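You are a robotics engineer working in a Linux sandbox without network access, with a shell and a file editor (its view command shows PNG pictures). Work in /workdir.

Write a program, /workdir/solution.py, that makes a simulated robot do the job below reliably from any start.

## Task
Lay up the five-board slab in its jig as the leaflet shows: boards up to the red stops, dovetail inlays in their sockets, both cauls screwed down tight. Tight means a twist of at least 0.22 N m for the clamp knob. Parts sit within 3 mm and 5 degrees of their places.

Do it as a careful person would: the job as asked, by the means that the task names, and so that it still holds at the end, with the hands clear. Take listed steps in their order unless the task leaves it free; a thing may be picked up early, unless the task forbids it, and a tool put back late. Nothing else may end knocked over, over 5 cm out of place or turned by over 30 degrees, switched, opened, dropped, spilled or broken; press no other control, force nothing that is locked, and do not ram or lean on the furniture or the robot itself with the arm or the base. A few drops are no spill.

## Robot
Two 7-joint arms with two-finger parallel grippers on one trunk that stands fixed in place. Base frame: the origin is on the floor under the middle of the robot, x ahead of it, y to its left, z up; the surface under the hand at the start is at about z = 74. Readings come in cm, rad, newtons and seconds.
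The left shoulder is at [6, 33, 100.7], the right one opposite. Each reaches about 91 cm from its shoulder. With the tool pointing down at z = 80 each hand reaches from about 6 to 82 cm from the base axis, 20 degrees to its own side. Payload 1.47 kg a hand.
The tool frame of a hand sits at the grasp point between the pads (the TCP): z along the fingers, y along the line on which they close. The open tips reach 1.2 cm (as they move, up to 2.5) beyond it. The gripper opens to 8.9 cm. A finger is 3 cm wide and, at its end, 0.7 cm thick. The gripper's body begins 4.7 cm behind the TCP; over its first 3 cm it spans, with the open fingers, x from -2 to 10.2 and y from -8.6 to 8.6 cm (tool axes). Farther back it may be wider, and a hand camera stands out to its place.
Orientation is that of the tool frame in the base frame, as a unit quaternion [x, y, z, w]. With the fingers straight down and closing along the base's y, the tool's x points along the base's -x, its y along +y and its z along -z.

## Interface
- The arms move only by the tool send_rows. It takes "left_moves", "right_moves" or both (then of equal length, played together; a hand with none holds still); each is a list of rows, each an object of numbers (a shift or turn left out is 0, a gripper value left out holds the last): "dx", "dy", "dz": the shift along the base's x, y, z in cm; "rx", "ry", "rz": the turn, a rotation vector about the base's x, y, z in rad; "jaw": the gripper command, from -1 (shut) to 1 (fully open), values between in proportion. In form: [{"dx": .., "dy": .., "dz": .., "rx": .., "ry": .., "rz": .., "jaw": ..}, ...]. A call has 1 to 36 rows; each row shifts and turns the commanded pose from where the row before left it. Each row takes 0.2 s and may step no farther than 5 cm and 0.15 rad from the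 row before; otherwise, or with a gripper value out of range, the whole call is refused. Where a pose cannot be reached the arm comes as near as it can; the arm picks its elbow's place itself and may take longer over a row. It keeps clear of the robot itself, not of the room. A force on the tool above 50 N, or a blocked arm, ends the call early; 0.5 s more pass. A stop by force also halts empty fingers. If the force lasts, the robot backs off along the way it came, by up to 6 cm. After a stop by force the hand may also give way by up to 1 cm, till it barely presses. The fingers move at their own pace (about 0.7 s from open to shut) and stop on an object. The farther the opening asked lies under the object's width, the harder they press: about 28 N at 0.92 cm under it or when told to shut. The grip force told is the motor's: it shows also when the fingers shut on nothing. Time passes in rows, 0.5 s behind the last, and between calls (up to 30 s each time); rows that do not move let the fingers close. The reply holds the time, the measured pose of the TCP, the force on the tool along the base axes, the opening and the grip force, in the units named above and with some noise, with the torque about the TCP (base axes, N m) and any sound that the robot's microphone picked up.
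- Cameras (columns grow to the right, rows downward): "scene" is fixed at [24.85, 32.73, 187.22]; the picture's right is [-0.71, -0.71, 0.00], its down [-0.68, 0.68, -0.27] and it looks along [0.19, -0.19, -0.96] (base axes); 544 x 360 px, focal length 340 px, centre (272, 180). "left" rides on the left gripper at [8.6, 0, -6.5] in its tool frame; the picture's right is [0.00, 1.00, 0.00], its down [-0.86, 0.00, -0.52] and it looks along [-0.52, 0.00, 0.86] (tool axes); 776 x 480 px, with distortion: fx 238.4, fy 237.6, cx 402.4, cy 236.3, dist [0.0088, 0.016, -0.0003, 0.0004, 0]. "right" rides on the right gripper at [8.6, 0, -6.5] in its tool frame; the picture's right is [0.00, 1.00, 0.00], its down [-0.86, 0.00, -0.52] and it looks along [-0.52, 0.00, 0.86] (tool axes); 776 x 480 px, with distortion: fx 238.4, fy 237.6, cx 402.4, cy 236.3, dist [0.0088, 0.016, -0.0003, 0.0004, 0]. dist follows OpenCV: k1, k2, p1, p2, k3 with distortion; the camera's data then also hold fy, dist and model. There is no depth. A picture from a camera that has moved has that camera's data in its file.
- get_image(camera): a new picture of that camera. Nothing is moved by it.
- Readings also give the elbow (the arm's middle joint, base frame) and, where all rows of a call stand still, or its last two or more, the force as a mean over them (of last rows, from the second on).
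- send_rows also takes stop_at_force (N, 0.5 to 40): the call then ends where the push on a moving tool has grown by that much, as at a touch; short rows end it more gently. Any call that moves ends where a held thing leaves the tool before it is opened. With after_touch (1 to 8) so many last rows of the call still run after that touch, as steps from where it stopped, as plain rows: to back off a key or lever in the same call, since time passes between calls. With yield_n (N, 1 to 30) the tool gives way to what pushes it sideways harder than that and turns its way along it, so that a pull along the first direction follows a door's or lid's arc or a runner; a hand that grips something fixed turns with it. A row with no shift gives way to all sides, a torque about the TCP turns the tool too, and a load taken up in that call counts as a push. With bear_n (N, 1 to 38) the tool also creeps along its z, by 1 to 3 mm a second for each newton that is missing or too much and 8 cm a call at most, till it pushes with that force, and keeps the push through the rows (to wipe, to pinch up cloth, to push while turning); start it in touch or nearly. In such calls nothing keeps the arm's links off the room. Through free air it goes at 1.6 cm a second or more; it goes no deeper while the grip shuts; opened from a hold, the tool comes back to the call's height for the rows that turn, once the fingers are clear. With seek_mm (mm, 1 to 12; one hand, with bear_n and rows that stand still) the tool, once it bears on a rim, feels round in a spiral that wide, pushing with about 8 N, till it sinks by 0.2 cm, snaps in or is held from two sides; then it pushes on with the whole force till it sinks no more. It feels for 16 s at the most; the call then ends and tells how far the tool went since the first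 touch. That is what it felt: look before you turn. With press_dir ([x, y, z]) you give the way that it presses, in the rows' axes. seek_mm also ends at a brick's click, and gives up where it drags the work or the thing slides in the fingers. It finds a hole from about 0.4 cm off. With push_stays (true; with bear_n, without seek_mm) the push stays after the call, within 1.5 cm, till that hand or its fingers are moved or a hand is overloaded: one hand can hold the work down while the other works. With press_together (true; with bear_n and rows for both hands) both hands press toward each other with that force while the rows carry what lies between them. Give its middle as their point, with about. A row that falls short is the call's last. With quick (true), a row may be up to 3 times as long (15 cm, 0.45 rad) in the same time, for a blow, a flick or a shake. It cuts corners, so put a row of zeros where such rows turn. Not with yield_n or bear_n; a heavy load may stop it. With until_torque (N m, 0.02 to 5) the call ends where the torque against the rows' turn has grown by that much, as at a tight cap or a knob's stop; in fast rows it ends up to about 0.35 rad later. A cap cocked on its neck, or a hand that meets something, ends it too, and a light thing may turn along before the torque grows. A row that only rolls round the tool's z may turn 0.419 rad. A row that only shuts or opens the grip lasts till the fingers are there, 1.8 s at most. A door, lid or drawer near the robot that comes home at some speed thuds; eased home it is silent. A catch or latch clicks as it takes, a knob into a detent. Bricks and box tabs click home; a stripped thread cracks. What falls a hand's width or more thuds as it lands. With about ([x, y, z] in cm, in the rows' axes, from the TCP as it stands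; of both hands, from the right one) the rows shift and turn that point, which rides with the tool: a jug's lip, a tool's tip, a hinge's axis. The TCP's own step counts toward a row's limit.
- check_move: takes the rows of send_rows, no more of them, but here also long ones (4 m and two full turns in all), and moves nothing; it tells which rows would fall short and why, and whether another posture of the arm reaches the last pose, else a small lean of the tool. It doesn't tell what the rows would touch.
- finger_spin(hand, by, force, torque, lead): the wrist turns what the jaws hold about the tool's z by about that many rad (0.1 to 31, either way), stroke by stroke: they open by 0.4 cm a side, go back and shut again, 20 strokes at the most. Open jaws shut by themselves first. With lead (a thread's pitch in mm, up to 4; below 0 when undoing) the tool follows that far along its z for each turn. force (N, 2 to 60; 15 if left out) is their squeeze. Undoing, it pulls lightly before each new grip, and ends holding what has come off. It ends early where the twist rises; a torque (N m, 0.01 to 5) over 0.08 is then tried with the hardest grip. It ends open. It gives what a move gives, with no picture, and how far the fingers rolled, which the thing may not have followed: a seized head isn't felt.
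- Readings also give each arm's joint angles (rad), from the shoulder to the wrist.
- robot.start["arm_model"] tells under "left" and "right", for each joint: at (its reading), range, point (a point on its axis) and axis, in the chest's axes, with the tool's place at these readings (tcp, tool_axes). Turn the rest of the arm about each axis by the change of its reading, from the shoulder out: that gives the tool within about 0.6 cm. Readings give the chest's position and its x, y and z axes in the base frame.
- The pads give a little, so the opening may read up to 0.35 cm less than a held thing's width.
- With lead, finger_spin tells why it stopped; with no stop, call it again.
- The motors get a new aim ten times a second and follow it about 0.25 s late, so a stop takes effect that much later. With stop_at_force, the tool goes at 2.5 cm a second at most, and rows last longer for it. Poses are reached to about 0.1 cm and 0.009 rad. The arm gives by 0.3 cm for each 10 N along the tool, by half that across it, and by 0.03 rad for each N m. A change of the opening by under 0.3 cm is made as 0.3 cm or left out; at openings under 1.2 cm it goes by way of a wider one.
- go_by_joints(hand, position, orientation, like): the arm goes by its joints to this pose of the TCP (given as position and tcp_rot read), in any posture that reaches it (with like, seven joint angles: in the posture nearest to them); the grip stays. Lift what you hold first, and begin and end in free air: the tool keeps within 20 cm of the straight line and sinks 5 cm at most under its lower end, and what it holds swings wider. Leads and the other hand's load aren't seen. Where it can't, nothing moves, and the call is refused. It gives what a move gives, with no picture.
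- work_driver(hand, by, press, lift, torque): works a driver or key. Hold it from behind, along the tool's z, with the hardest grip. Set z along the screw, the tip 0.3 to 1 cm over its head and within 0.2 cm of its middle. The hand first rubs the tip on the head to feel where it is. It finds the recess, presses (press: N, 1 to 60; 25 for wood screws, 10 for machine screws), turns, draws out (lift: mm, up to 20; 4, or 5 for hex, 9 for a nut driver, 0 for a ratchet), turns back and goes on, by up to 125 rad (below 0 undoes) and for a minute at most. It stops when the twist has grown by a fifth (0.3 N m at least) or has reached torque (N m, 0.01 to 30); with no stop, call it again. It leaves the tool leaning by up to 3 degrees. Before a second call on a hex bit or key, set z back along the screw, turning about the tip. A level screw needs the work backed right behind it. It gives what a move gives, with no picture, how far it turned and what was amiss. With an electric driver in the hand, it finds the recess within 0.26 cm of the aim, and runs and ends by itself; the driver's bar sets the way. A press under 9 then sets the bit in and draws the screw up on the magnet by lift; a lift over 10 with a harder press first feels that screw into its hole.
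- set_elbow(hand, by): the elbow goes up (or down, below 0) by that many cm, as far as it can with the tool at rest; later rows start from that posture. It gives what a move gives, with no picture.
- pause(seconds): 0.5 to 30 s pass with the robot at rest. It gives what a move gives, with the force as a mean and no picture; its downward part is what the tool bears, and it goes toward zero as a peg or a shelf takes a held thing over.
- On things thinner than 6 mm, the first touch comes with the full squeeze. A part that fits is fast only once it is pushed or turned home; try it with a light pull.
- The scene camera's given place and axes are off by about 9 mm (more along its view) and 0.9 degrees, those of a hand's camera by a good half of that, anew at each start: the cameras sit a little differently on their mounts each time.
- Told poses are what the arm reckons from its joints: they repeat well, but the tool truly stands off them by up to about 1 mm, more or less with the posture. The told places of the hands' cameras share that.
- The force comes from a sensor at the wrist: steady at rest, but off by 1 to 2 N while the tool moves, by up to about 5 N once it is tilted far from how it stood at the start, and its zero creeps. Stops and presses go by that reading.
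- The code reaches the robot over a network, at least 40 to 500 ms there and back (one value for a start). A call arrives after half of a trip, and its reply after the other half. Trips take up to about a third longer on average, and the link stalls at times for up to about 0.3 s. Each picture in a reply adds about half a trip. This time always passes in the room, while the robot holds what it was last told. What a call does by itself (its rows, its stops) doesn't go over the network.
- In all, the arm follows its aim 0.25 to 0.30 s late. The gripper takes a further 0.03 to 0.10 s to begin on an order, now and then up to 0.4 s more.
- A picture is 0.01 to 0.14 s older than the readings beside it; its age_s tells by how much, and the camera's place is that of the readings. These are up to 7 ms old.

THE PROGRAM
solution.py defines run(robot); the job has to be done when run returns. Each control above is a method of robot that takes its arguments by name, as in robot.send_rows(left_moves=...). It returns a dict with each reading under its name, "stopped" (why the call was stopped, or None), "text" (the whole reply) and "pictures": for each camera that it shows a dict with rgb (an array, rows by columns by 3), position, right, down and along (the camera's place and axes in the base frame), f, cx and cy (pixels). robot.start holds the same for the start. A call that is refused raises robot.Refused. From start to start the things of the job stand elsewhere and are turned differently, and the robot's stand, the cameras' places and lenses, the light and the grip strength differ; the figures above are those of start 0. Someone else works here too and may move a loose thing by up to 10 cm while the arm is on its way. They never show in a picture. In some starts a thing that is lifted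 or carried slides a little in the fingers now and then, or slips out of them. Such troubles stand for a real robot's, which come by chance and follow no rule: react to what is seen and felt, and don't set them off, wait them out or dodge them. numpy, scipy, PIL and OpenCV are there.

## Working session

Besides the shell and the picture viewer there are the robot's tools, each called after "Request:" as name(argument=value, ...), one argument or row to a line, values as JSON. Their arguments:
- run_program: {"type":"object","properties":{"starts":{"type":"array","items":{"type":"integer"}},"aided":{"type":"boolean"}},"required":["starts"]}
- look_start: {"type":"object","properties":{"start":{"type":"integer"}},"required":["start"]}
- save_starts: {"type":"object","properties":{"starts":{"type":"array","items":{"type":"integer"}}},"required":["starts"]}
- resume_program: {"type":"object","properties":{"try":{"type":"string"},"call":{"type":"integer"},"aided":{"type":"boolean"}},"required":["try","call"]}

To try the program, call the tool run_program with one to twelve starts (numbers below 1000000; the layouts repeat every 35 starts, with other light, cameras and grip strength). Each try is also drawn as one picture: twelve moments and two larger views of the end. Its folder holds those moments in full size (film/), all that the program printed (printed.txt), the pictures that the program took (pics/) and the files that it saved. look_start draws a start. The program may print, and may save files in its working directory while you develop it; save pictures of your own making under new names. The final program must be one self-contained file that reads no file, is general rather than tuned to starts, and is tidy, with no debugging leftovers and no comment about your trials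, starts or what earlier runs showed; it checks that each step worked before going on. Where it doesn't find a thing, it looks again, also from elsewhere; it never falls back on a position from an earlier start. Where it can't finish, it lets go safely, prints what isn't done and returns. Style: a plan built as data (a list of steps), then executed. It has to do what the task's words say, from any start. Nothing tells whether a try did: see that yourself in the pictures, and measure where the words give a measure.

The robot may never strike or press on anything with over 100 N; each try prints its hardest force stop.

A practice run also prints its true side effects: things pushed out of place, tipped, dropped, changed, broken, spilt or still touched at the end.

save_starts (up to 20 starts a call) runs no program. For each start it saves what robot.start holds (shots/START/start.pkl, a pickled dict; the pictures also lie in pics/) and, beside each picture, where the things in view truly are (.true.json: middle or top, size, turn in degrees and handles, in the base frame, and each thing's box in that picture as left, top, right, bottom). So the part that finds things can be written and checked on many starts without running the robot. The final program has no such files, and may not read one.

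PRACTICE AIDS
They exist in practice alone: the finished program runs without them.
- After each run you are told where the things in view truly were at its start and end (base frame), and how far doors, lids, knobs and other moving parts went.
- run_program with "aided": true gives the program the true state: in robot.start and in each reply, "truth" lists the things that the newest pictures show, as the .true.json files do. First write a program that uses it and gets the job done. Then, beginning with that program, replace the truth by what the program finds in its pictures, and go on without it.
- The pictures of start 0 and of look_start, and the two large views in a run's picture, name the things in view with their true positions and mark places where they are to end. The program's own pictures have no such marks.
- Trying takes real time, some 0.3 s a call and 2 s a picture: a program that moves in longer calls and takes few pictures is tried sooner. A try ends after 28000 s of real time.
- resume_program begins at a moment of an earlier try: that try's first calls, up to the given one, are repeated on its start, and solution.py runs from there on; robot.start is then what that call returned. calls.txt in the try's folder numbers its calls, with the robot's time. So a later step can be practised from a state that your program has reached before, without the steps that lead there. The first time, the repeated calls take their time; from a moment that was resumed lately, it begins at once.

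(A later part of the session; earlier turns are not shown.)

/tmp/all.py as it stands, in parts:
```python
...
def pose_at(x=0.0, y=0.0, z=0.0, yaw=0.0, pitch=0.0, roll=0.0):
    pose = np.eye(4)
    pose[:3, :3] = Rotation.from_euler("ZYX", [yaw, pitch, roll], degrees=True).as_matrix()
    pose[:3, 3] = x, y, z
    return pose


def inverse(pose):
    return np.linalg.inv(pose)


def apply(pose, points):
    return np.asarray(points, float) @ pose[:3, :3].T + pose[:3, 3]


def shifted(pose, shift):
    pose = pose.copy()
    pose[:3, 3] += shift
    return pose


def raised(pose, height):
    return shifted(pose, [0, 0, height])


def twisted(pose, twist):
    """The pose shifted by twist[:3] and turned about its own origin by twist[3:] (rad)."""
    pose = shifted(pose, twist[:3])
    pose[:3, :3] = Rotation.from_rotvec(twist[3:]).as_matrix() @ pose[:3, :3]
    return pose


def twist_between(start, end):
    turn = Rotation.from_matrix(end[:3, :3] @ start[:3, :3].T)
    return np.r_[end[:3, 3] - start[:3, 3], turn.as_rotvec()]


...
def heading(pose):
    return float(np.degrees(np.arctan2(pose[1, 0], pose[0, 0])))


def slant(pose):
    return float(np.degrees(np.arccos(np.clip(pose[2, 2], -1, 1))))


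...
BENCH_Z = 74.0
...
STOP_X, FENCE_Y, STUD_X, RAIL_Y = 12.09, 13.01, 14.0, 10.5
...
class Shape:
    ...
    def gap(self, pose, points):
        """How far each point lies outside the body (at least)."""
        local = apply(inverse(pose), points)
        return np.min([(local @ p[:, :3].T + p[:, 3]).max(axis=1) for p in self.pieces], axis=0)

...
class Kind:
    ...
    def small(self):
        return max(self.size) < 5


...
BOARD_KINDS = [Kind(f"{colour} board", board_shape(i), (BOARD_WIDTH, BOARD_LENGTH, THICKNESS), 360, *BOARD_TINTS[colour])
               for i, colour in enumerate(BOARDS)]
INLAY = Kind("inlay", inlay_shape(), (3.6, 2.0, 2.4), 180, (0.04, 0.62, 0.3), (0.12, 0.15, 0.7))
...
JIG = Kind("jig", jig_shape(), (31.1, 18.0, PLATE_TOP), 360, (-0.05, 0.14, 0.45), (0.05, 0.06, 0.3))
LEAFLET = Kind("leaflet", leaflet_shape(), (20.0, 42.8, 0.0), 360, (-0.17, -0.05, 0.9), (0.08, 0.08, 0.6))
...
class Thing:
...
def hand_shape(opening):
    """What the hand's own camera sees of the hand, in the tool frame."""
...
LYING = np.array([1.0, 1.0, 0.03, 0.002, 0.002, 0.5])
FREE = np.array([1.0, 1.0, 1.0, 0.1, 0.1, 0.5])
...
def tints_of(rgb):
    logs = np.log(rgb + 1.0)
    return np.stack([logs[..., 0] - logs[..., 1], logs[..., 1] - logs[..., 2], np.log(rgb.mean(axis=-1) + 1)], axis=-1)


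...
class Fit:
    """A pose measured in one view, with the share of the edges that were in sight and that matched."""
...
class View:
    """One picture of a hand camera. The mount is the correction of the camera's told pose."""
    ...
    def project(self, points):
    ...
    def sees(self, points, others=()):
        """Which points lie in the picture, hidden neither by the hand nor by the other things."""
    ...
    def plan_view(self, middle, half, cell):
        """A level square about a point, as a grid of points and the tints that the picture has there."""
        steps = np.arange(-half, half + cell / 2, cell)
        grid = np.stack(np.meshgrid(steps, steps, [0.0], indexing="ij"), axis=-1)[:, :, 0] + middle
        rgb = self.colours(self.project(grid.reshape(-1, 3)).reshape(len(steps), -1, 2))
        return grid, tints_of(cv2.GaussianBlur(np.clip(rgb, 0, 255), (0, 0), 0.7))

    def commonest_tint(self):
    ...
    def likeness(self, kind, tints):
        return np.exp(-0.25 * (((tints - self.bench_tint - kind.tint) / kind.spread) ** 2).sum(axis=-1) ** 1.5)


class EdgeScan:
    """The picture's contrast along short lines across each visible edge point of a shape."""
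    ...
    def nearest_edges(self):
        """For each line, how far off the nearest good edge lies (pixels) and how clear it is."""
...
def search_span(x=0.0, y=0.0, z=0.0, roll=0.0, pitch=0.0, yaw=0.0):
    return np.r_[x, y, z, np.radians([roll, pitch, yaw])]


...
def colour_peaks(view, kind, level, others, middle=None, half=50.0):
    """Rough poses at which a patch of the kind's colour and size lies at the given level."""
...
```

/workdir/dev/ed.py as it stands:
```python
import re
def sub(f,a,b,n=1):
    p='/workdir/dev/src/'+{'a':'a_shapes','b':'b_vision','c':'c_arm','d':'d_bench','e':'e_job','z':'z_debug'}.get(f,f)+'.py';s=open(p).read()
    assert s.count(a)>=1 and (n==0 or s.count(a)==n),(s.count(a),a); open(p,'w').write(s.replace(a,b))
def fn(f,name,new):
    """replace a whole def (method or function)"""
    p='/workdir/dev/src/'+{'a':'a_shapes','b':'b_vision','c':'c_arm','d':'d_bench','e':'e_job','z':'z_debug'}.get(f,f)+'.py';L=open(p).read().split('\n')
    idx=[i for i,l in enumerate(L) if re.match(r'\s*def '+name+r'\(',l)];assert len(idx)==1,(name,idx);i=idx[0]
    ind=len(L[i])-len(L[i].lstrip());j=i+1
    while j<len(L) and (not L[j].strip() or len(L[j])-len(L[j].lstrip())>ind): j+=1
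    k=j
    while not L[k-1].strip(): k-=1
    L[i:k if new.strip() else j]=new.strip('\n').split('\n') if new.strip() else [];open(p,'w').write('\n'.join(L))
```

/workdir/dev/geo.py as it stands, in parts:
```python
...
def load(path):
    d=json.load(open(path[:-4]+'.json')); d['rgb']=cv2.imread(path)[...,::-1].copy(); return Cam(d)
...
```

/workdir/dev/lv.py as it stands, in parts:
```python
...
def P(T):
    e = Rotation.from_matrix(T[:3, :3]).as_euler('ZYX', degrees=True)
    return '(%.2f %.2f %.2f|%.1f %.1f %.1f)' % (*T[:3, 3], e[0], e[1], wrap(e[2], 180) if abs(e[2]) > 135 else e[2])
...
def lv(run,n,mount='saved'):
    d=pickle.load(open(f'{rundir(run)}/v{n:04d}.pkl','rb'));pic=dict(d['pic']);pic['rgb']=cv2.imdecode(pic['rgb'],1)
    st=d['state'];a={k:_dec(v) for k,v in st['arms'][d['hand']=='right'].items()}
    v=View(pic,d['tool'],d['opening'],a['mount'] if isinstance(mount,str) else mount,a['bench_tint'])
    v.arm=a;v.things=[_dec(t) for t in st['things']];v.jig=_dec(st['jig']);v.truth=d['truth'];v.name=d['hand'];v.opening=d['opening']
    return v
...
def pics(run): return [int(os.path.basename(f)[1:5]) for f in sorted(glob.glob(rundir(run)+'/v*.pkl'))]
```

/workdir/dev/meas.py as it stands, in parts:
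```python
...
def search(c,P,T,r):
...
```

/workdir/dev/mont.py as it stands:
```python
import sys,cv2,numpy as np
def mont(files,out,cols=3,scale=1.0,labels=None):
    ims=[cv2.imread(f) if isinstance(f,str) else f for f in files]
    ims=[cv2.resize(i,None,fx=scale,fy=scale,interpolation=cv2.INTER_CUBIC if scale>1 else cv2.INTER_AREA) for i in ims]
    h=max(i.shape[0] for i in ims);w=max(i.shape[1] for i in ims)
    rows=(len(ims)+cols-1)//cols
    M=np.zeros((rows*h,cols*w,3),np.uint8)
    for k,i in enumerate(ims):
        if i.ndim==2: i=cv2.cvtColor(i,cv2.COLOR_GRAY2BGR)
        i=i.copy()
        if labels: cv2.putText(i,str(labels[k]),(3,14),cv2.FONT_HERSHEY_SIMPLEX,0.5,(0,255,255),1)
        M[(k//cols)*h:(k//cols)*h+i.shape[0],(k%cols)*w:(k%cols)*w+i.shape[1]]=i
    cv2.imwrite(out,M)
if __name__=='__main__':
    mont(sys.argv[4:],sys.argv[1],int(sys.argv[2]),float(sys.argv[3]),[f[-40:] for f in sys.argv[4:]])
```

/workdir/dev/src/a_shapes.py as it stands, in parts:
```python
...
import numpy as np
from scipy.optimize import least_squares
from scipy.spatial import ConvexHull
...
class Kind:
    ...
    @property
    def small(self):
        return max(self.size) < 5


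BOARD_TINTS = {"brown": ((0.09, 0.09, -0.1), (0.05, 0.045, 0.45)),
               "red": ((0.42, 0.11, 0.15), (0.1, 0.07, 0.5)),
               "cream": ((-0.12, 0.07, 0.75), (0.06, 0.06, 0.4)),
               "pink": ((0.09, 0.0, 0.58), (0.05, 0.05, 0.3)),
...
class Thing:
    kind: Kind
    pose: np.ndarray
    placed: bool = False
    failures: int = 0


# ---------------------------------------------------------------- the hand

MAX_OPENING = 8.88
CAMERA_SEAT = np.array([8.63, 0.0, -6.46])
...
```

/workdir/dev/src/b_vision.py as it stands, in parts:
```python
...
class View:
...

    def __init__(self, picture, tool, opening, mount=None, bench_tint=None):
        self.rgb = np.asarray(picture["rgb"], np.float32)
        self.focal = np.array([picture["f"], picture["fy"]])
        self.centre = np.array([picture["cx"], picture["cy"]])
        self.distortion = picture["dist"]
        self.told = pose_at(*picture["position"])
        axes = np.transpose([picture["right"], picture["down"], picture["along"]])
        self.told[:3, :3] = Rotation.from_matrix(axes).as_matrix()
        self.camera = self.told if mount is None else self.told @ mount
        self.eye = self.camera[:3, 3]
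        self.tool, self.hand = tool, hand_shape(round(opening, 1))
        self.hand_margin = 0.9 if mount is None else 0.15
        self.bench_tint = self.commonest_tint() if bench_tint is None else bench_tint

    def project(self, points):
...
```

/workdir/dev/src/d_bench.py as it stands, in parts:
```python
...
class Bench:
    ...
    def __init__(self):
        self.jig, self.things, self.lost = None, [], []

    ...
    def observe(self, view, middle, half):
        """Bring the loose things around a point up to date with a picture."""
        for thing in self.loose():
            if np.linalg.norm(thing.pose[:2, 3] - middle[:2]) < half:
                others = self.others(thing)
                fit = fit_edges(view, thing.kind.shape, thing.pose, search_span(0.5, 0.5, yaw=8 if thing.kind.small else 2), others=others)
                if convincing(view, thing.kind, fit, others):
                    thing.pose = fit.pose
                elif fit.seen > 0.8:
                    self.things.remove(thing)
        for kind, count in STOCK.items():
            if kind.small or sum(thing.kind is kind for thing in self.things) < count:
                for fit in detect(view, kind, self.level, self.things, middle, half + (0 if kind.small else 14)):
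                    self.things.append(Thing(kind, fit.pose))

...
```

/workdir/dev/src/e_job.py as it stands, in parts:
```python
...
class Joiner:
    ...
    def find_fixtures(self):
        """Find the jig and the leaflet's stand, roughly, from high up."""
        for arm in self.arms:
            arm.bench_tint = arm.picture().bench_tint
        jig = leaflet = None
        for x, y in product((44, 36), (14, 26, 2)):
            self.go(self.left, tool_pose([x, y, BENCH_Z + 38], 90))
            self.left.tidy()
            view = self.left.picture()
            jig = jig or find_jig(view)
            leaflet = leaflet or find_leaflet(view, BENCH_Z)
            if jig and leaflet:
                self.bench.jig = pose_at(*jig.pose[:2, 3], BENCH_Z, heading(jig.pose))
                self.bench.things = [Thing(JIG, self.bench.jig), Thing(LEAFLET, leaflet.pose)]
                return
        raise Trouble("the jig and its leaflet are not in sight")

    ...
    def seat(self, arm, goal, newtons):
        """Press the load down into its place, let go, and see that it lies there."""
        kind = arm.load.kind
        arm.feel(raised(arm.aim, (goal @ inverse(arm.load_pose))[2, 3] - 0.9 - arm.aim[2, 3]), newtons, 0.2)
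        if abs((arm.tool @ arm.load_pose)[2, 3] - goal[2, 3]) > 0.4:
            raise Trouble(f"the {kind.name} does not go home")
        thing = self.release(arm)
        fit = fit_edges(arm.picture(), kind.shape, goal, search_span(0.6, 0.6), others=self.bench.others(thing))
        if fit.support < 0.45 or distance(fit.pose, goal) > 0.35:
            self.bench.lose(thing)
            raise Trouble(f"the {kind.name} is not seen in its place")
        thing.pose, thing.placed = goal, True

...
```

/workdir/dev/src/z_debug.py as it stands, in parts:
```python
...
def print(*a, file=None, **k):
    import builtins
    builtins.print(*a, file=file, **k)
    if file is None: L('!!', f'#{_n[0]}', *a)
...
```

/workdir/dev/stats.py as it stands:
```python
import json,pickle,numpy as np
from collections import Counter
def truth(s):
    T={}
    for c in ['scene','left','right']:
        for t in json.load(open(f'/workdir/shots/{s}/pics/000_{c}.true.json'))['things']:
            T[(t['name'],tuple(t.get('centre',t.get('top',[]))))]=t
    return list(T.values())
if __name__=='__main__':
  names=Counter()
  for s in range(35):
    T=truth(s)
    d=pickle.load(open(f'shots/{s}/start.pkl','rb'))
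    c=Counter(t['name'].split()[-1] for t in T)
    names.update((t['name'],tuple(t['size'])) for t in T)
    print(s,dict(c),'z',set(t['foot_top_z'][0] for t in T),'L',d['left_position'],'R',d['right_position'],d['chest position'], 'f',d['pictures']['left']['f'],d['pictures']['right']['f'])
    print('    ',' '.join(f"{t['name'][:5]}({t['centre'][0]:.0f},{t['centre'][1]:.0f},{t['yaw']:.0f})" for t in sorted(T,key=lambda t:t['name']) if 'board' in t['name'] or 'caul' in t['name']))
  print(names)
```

```bash
cd /workdir; cp -r dev/src /tmp/src_v1; cat > /tmp/e.py <<'E'
exec(open('/workdir/dev/ed.py').read())
sub('a','from scipy.optimize import','from scipy.ndimage import gaussian_filter, map_coordinates\nfrom scipy.optimize import')
sub('a','''    def small(self):
        return max(self.size) < 5
''','''    def small(self):
        return max(self.size) < 5

    def turned(self, pose, **angles):
        """The pose turned about the part's middle."""
        return pose @ pose_at(z=self.size[2] / 2, **angles) @ pose_at(z=-self.size[2] / 2)
''')
sub('a','''    failures: int = 0
''','''    failures: int = 0

    @property
    def middle(self):
        return apply(self.pose, [0, 0, self.kind.size[2] / 2])
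''')
sub('b','''def __init__(self, picture, tool, opening, mount=None, bench_tint=None):''','''def __init__(self, picture, tool, opening, mount, bench_tint):''')
sub('b','''        self.camera = self.told if mount is None else self.told @ mount
        self.eye = self.camera[:3, 3]
        self.tool, self.hand = tool, hand_shape(round(opening, 1))
        self.hand_margin = 0.9 if mount is None else 0.15
        self.bench_tint = self.commonest_tint() if bench_tint is None else bench_tint
''','''        self.tool, self.hand, self.bench_tint = tool, hand_shape(round(opening, 1)), bench_tint
        self.set_mount(mount)

    def set_mount(self, mount):
        self.camera = self.told if mount is None else self.told @ mount
        self.eye = self.camera[:3, 3]
        self.hand_margin = 0.9 if mount is None else 0.15
''')
fn('b','commonest_tint','''
    def common_tints(self, middle, depth, others=()):
        """The tints of a level strip across the bench, the commonest first."""
        grid, tints = self.plan_view(middle, 45, 1.5)
        tints = tints[self.sees(grid.reshape(-1, 3), others).reshape(grid.shape[:2]) & (abs(grid[..., 0] - middle[0]) < depth)]
        modes = []
        while len(tints) and len(modes) < 4:
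            kinship = np.exp(-0.5 * (((tints[:, None] - tints) / [0.04, 0.04, 0.25]) ** 2).sum(axis=2))
            weights = kinship[np.argmax(kinship.sum(axis=1))]
            modes.append(weights @ tints / weights.sum())
            tints = tints[weights < 0.2]
        return modes
''')
fn('b','vote','''
    def votes(self, twists, coarseness):
        """How much contrast each twist lays the edges on; they may be off by that share of the whole range."""
        crest = self.contrast / (cv2.dilate(self.contrast, np.ones((1, 5))) + 1e-6)
        width = 1 + 2 * int(coarseness * np.median(np.ptp(self.jacobian @ twists.T, axis=1)) / 3)
        worth = cv2.blur(cv2.dilate(self.strength * crest, np.ones((1, width))), (width, 1))
        columns = np.rint(2 * (self.jacobian @ twists.T - self.offsets[0])).astype(int)
        return self.weights @ np.take_along_axis(worth, np.clip(columns, 0, len(self.offsets) - 1), axis=1)
''')
fn('b','fit_edges','''
def fit_edges(views, shape, pose, span=None, slack=LYING, others=(), axes=None, focus=None):
    """Fit a shape to some pictures: a grid search within the span, then robust least squares.

    Span and slack are taken along the given axes (the base's by default). With a focus, the
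    edges near that point count most.
    """
    def scans_at(pose, ways):
        return [scan for scan in (EdgeScan(view, shape, pose, others, ways) for view in views) if scan.seen]

    frame = np.kron(np.eye(2), np.eye(3) if axes is None else axes)
    for shrink in (1.0, 0.3) if span is not None else ():
        ways = np.diag(span * shrink)[span > 0] @ frame.T
        count = 13 if len(ways) <= 3 else 7
        twists = np.array(list(product(np.linspace(-1, 1, count), repeat=len(ways)))) @ ways
        scans = scans_at(pose, ways)
        if not scans:
            return Fit(pose)
        pose = twisted(pose, twists[np.argmax(sum(scan.votes(twists, 1 / count) for scan in scans))])
    start, prior = pose, frame @ np.diag(slack ** -2.0) @ frame.T
    for scale in (1.2, 0.7, 0.5):
        scans = scans_at(pose, np.zeros((1, 6)))
        if not scans:
            return Fit(pose)
        chosen, jacobian, offsets, clarity = map(np.concatenate, zip(*[(scan.chosen, scan.jacobian, *scan.nearest_edges()) for scan in scans]))
        worth = shape.weights[chosen] * clarity
        if focus is not None:
            worth /= 1 + (np.linalg.norm(apply(pose, shape.points[chosen]) - focus, axis=1) / 4) ** 2
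        step, so_far = np.zeros(6), twist_between(start, pose)
        for _ in range(4):
            weights = worth / (1 + ((offsets - jacobian @ step) / scale) ** 2) ** 2
            information = jacobian.T @ (weights[:, None] * jacobian) + prior
            step = np.linalg.solve(information, jacobian.T @ (weights * offsets) - prior @ so_far)
        pose = twisted(pose, step)
    matched = clarity * (abs(offsets - jacobian @ step) < 0.8)
    along_x = abs(shape.tangents[chosen, 0]) > 0.4
    support = np.mean([matched @ share / (share.sum() + 0.5) for share in (shape.weights[chosen] ** 2 * [along_x, ~along_x])])
    return Fit(pose, max(scan.seen for scan in scans), support, information)
''')
sub('b','fit_edges(view, ','fit_edges([view], ',0)
fn('b','find_jig','''
def colour_volume(views, kind, known, corner, counts, cell):
    """For a grid of points in space, how well all the views that see a point agree that it has the kind's colour."""
    points = corner + cell * np.indices(counts).reshape(3, -1).T
    likes = []
    for view in views:
        like = view.likeness(kind, tints_of(cv2.GaussianBlur(view.rgb, (0, 0), 1.2))).astype(np.float32)
        pixels = view.project(points).astype(np.float32).reshape(counts[0], -1, 2)
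        likes.append(np.sqrt(cv2.remap(like, pixels, None, cv2.INTER_LINEAR)).ravel())
    likes, volume = np.array(likes), np.zeros(len(points))
    worth = np.flatnonzero(np.sort(likes, axis=0)[-2] > 0.15)
    seen = np.array([view.sees(points[worth], known) for view in views])
    volume[worth] = np.where(seen, likes[:, worth], 1).min(axis=0) * np.minimum(seen.sum(axis=0), 2) ** 2 / 4
    return gaussian_filter(volume.reshape(counts), 0.8)


def filling_poses(volume, kind, corner, cell):
    """Poses, the best first, at which the kind's shape just fills a lump of the volume: a random search."""
    def scores(places, turns):
        spots = (np.einsum("nij,pj->inp", turns.as_matrix(), probes) + (places - corner).T[..., None]) / cell
        return map_coordinates(volume, spots, order=1) @ weights

    dice, heart = np.random.default_rng(0), pose_at(z=-kind.size[2] / 2)
    probes = dice.uniform(-1, 1, (3000, 3)) * (np.divide(kind.size, 2) + 1.3)
    gaps = kind.shape.gap(heart, probes)
    probes, weights = np.vstack([probes[gaps < 0][:90], probes[gaps > 0.4][:90]]), np.repeat([1, -0.8], 90) / 90
    chance = gaussian_filter(volume, 1 / cell).ravel() ** 3 + 1e-15
    places = corner + cell * np.transpose(np.unravel_index(dice.choice(chance.size, 1500, p=chance / chance.sum()), volume.shape))
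    turns = Rotation.from_euler("ZYX", dice.uniform(-1, 1, (1500, 3)) * ([np.pi] * 3 if kind.small else [np.pi, 0.2, 0.2]))
    levers = np.sqrt(np.sum(np.square(kind.size)) - np.square(kind.size)) / 2
    best = scores(places, turns)
    for size, keep in zip(np.geomspace(0.9, 0.08, 90), np.geomspace(1500, 60, 90).astype(int)):
        new_places = places + turns.apply(dice.normal(0, size, places.shape) * np.sqrt(kind.size) / 2)
        new_turns = turns * Rotation.from_rotvec(dice.normal(0, size, places.shape) * 1.5 / levers)
        new = scores(new_places, new_turns)
        chosen = (np.arange(len(new)) + len(new) * (new > best))[np.argsort(-np.maximum(best, new))[:keep]]
        best, places, turns = np.r_[best, new][chosen], np.r_[places, new_places][chosen], Rotation.concatenate([turns, new_turns])[chosen]
    return [twisted(np.eye(4), np.r_[place, turn]) @ heart for place, turn, score in zip(places, turns.as_rotvec(), best) if score > 0.1]


def locate(views, kind, known, middle, half):
    """The fit of a stray thing that lies in any attitude, on or against others, around a point of the bench."""
    cell = max(0.25, half / 50)
    corner = middle - [half, half, 0]
    volume = colour_volume(views, kind, known, corner, (np.array([2 * half, 2 * half, 12]) / cell).astype(int), cell)
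    span, slack = search_span(0.5, 0.5, 0.5), np.array([1, 1, 1, 0.3, 0.3, 0.3])
    if kind in BOARD_KINDS:
        likenesses = [{"yaw": yaw, "pitch": pitch} for yaw in (0, 180) for pitch in (0, 180)]
    else:
        likenesses = [{}, {"roll": 90}, {"yaw": 22.5}] if kind.small else [{}, {"roll": 90}]
    fits = []
    for rough, angles in product(filling_poses(volume, kind, corner, cell)[:60:6], likenesses):
        pose = kind.turned(rough, **angles)
        if kind not in BOARD_KINDS and slant(pose) > 90:
            pose = kind.turned(pose, roll=180)
        fits += [fit_edges(views, kind.shape, guess, span, slack, known) for guess in (pose, levelled(kind, pose))]
    fits = [fit_edges(views, kind.shape, fit.pose, span / 2, slack, known) for fit in sorted(fits, key=lambda fit: -fit.support)[:8]]
    best = max(fits, key=lambda fit: fit.support, default=None)
    return best if best and best.support > 0.5 else None


def levelled(kind, pose):
    """The pose turned about the part's middle onto its nearest face."""
    up = pose[2, :3]
    axis = np.eye(3)[np.argmax(abs(up))] * np.sign(up[np.argmax(abs(up))])
    yaw, pitch, roll = Rotation.align_vectors([up], [axis])[0].as_euler("ZYX", degrees=True)
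    return kind.turned(pose, yaw=yaw, pitch=pitch, roll=roll)


def find_jig(view, rough=None):
    """The jig's pose in all six directions, as a camera that is not calibrated yet sees it."""
    def guesses():
        if rough is not None:
            yield from (shifted(rough, [x, y, 0]) for x, y in ((0, 0), *product((-1, 1), repeat=2)))
        for tint in view.common_tints([58, view.eye[1], BENCH_Z], 30):
            view.bench_tint = tint - JIG.tint
            yield from (peak @ pose_at(yaw=turn) for peak in colour_peaks(view, JIG, BENCH_Z, ())[:1] for turn in (0, 180))

    for guess in guesses():
        fits = [fit_edges([view], JIG.shape, raised(guess, height), search_span(1.8, 1.8, yaw=3), FREE) for height in (-0.8, 0, 0.8)]
        best = fit_edges([view], JIG.shape, max(fits, key=lambda fit: fit.support).pose, search_span(0.3, 0.3, 0.5), FREE)
        if best.support > 0.68 and best.seen > 0.5:
            return best
    return None
''')
fn('b','find_leaflet','''
def find_leaflet(view, jig):
    """The leaflet's stand, from the near edge of its pale sheet beyond the jig."""
    level, half = jig[2, 3], LEAFLET.size[1] / 2
    grid, tints = view.plan_view([*view.eye[:2], level], 80, 0.5)
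    pale = (tints[..., 2] - view.bench_tint[2] > 0.45) & (tints[..., 0] < view.bench_tint[0] - 0.08)
    pale &= apply(inverse(jig), grid)[..., 0] > STUD_X
    pale[pale] = view.sees(grid[pale])
    count, labels, stats, _ = cv2.connectedComponentsWithStats(cv2.morphologyEx(pale.astype(np.uint8), cv2.MORPH_OPEN, np.ones((2, 2))))
    if count < 2:
        return None
    spots, feet = grid[labels == 1 + np.argmax(stats[1:, cv2.CC_STAT_AREA])], []
    for yaw in range(-30, 31, 2):
        turned = apply(pose_at(yaw=-yaw), spots)
        foot = turned[turned[:, 0] < np.percentile(turned[:, 0], 0.3) + 1.5]
        feet.append((len(foot), yaw, foot[:, 0].min(), foot[:, 1].mean()))
    _, yaw, front, y = max(feet)
    fits = [fit_edges([view], LEAFLET.shape, pose_at(yaw=yaw) @ pose_at(front, y + aside, level), search_span(2, 2.5, yaw=4))
            for aside in np.linspace(-half, half, 11)]
    best = max(fits, key=lambda fit: fit.support)
    return best if best.support > 0.8 else None
''')
E
python3 /tmp/e.py; sed -i 's/fit_edges(view, /fit_edges([view], /; s/fit_edges(arm.picture(), /fit_edges([arm.picture()], /' dev/src/d_bench.py dev/src/e_job.py
cat > /tmp/a.py <<'E'
exec(open('/workdir/dev/lv.py').read())
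LF=pickle.load(open('dev/lf.pkl','rb'))
def test(v,s):
    t=time.time();j=find_jig(v)
    if not j: return 'NO JIG'
    lev=pose_at(*j.pose[:2,3],74,heading(j.pose));v.set_mount(inverse(v.told)@lev@inverse(j.pose)@v.told);v.hand_margin=.9
    v.bench_tint=v.common_tints(lev[:3,3],19,[Thing(JIG,lev)])[0];l=find_leaflet(v,lev)
    _,tt=v.plan_view(lev[:3,3]+[0,0,1.2],7,1);d=np.median(tt.reshape(-1,3),0)-v.bench_tint
    return '%.2f%s %s'%(j.support,'' if .08<d[1]<.18 else ' TINT%s'%d,l and '%.0f,%.0f:%.2f'%(*l.pose[:2,3],l.support))
for s in (0,2,4,6,9,13): print(s,test(lv(f'014_start{s}',8),s),end=' | ')
v=lv('014_start4',20);print(P(find_jig(v,v.jig).pose))
for s in range(35):
    d=pickle.load(open(f'shots/{s}/start.pkl','rb'));h='left';T=pose_at(*d[h+'_position']);T[:3,:3]=Rotation.from_quat(d[h+'_tcp_rot']).as_matrix()
    print(s,test(View(d['pictures'][h],T,8.88,None,None),s),end=' | ')
r='014_start0';vs=[lv(r,n) for n in pics(r) if 206<n<221];print(len(vs))
t=time.time();f=locate(vs[:3],INLAY,vs[0].things,np.array([52.9,19.9,74]),13);print(P(f.pose),f.support,time.time()-t)
E
OMP_NUM_THREADS=1 python3 /tmp/a.py
```

```text
0 0.81 69,23:0.98 | 2 0.83 88,-13:0.89 | 4 0.84 None | 6 0.85 None | 9 0.81 88,9:0.96 | 13 0.84 88,25:0.97 | (40.16 -5.18 74.53|0.5 -0.1 0.1)
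0 0.84 70,35:0.85 | 1 0.83 74,8:0.94 | 2 0.84 88,-1:0.94 | 3 0.81 86,-0:0.92 | 4 0.84 65,-4:0.97 | 5 0.80 81,19:0.97 | 6 0.79 73,3:0.92 | 7 0.86 77,6:0.95 | 8 0.84 68,14:0.87 | 9 0.88 None | 10 0.74 83,-2:0.90 | 11 0.76 81,-2:0.93 | 12 NO JIG | 13 0.71 None | 14 0.83 82,28:0.87 | 15 0.82 83,9:0.95 | 16 0.82 None | 17 0.86 86,4:0.91 | 18 0.87 86,11:0.95 | 19 0.86 80,15:0.96 | 20 0.89 85,27:0.81 | 21 0.88 75,2:0.89 | 22 0.77 82,1:0.87 | 23 0.84 87,5:0.96 | 24 0.79 None | 25 0.79 80,0:0.95 | 26 0.87 68,-7:0.93 | 27 0.89 84,22:0.97 | 28 0.86 83,13:0.93 | 29 0.78 89,29:0.92 | 30 0.85 87,23:0.82 | 31 0.84 78,-0:0.96 | 32 0.87 76,0:0.98 | 33 0.79 81,4:0.96 | 34 0.85 83,11:0.89 | 3
(50.11 14.35 78.93|0.7 0.5 -1.2) 0.7756887999730617 4.920147895812988
```

```bash
cd /workdir && wc -l dev/src/* && cat dev/build.sh dev/res.sh dev/log.sh dev/ed.py dev/lv.py && nproc
```

```text
  273 dev/src/a_shapes.py
  369 dev/src/b_vision.py
  211 dev/src/c_arm.py
  219 dev/src/d_bench.py
  483 dev/src/e_job.py
   94 dev/src/z_debug.py
 1649 total
#!/bin/bash
# build.sh [final | "extra python lines"]
cd /workdir
if [ "$1" = final ]; then cat dev/src/[a-y]_*.py > solution.py; else cat dev/src/[a-z]_*.py > solution.py; echo "$1" >> solution.py; fi
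python3 -m py_compile solution.py
#!/bin/bash
# res.sh run step [extra]: build for resuming
d=$(ls -d /workdir/runs/$1* | head -1); f=$d/state$2.txt
/workdir/dev/build.sh "RESUME=$(cat $f)
$3"; python3 -c "
import numpy as np
print('$d', 'call', eval(open('$f').read())['n'])"
#!/bin/bash
# log.sh run from_step to_step  (full)   |  log.sh run s (summary)
d=$(ls -d /workdir/runs/$1* | head -1)
if [ "$2" = s ]; then grep -v '^  #' $d/log.txt | grep -v '^    fit' | grep -v 'detect [a-z ]* $' | cut -c1-${3:-200}
elif [ "$2" = c ]; then awk -v a=$3 -v b=$4 '/^  #/{n=substr($1,2)+0} n>=a&&n<=b' $d/log.txt | grep -v 'detect [a-z ]* $' | sed 's/ q [-0-9. ]*/ /; s/send_r //; s/ t[0-9.]* / /' | cut -c1-${5:-170}
else awk -v a=$2 -v b=$3 '/^== STEP/{n=$3} n>=a&&n<=b' $d/log.txt | grep -v 'detect [a-z ]* $' | sed 's/ q [-0-9. ]*/ /; s/send_r //; s/ t[0-9.]* / /' | cut -c1-170; fi
import re
def sub(f,a,b,n=1):
    p='/workdir/dev/src/'+{'a':'a_shapes','b':'b_vision','c':'c_arm','d':'d_bench','e':'e_job','z':'z_debug'}.get(f,f)+'.py';s=open(p).read()
    assert s.count(a)>=1 and (n==0 or s.count(a)==n),(s.count(a),a); open(p,'w').write(s.replace(a,b))
def fn(f,name,new):
    """replace a whole def (method or function)"""
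    p='/workdir/dev/src/'+{'a':'a_shapes','b':'b_vision','c':'c_arm','d':'d_bench','e':'e_job','z':'z_debug'}.get(f,f)+'.py';L=open(p).read().split('\n')
    idx=[i for i,l in enumerate(L) if re.match(r'\s*def '+name+r'\(',l)];assert len(idx)==1,(name,idx);i=idx[0]
    ind=len(L[i])-len(L[i].lstrip());j=i+1
    while j<len(L) and (not L[j].strip() or len(L[j])-len(L[j].lstrip())>ind): j+=1
    k=j
    while not L[k-1].strip(): k-=1
    L[i:k if new.strip() else j]=new.strip('\n').split('\n') if new.strip() else [];open(p,'w').write('\n'.join(L))
# load saved views
import pickle,time,sys,glob,os
os.chdir('/workdir')
_src=''.join(open(f).read() for f in sorted(glob.glob('/workdir/dev/src/[a-y]_*.py')))
exec(compile(_src,'/tmp/all.py','exec')); open('/tmp/all.py','w').write(_src)
sys.path.insert(0,'/workdir/dev')
from mont import mont
from stats import truth
np.set_printoptions(suppress=True, precision=2, linewidth=200)
_K = {k.name: k for k in [*STOCK, JIG, LEAFLET]}
def _dec(v):
    t, x = v
    return Thing(**{k: _dec(y) for k, y in x.items()}) if t == 'T' else _K[x] if t == 'K' else np.array(x) if t == 'A' else x
def P(T):
    e = Rotation.from_matrix(T[:3, :3]).as_euler('ZYX', degrees=True)
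    return '(%.2f %.2f %.2f|%.1f %.1f %.1f)' % (*T[:3, 3], e[0], e[1], wrap(e[2], 180) if abs(e[2]) > 135 else e[2])
def rundir(r):
    return r if os.path.isdir(str(r)) else sorted(glob.glob(f'/workdir/runs/{r}*' if isinstance(r,str) else f'/workdir/runs/{r:03d}*'))[0]
def lv(run,n,mount='saved'):
    d=pickle.load(open(f'{rundir(run)}/v{n:04d}.pkl','rb'));pic=dict(d['pic']);pic['rgb']=cv2.imdecode(pic['rgb'],1)
    st=d['state'];a={k:_dec(v) for k,v in st['arms'][d['hand']=='right'].items()}
    v=View(pic,d['tool'],d['opening'],a['mount'] if isinstance(mount,str) else mount,a['bench_tint'])
    v.arm=a;v.things=[_dec(t) for t in st['things']];v.jig=_dec(st['jig']);v.truth=d['truth'];v.name=d['hand'];v.opening=d['opening']
    return v
def draw(v,items=(),crop=None,scale=1):
    im=np.ascontiguousarray(v.rgb.astype(np.uint8)[...,::-1])
    x0=y0=0
    if crop: x0,y0,x1,y1=crop; im=im[y0:y1,x0:x1]
    im=cv2.resize(im,None,fx=scale,fy=scale,interpolation=cv2.INTER_CUBIC)
    for k,(shape,pose) in enumerate(items):
        pts=apply(pose,shape.points);pts=pts[~shape.hides(pose,pts,v.eye,-0.02)];pts=pts[v.sees(pts)]
        for p in (v.project(pts)-[x0,y0]+0.5)*scale-0.5: cv2.circle(im,(int(round(p[0])),int(round(p[1]))),1 if scale>1 else 0,[(0,255,0),(255,0,255),(255,255,0),(0,0,255)][k%4],-1)
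    return im
def show(ims,cols=2,scale=1,labels=None): mont(ims,'/workdir/view/m.png',cols,scale,labels)
class _R:
    class Refused(Exception): pass
    def __init__(s,n=0): s.start=pickle.load(open(f'/workdir/shots/{n}/start.pkl','rb'))
def joiner(run,step):
    s=eval(open(f'{rundir(run)}/state{step}.txt').read()) if not isinstance(run,dict) else run
    j=Joiner(_R());j.bench.jig = _dec(s['jig']); j.bench.things = [_dec(t) for t in s['things']]; j.parked = {getattr(j, n) for n in s['parked']}
    for a, d in zip(j.arms, s['arms']):
        for k, v in d.items(): setattr(a, k, _dec(v))
    return j
def pics(run): return [int(os.path.basename(f)[1:5]) for f in sorted(glob.glob(rundir(run)+'/v*.pkl'))]
2
```

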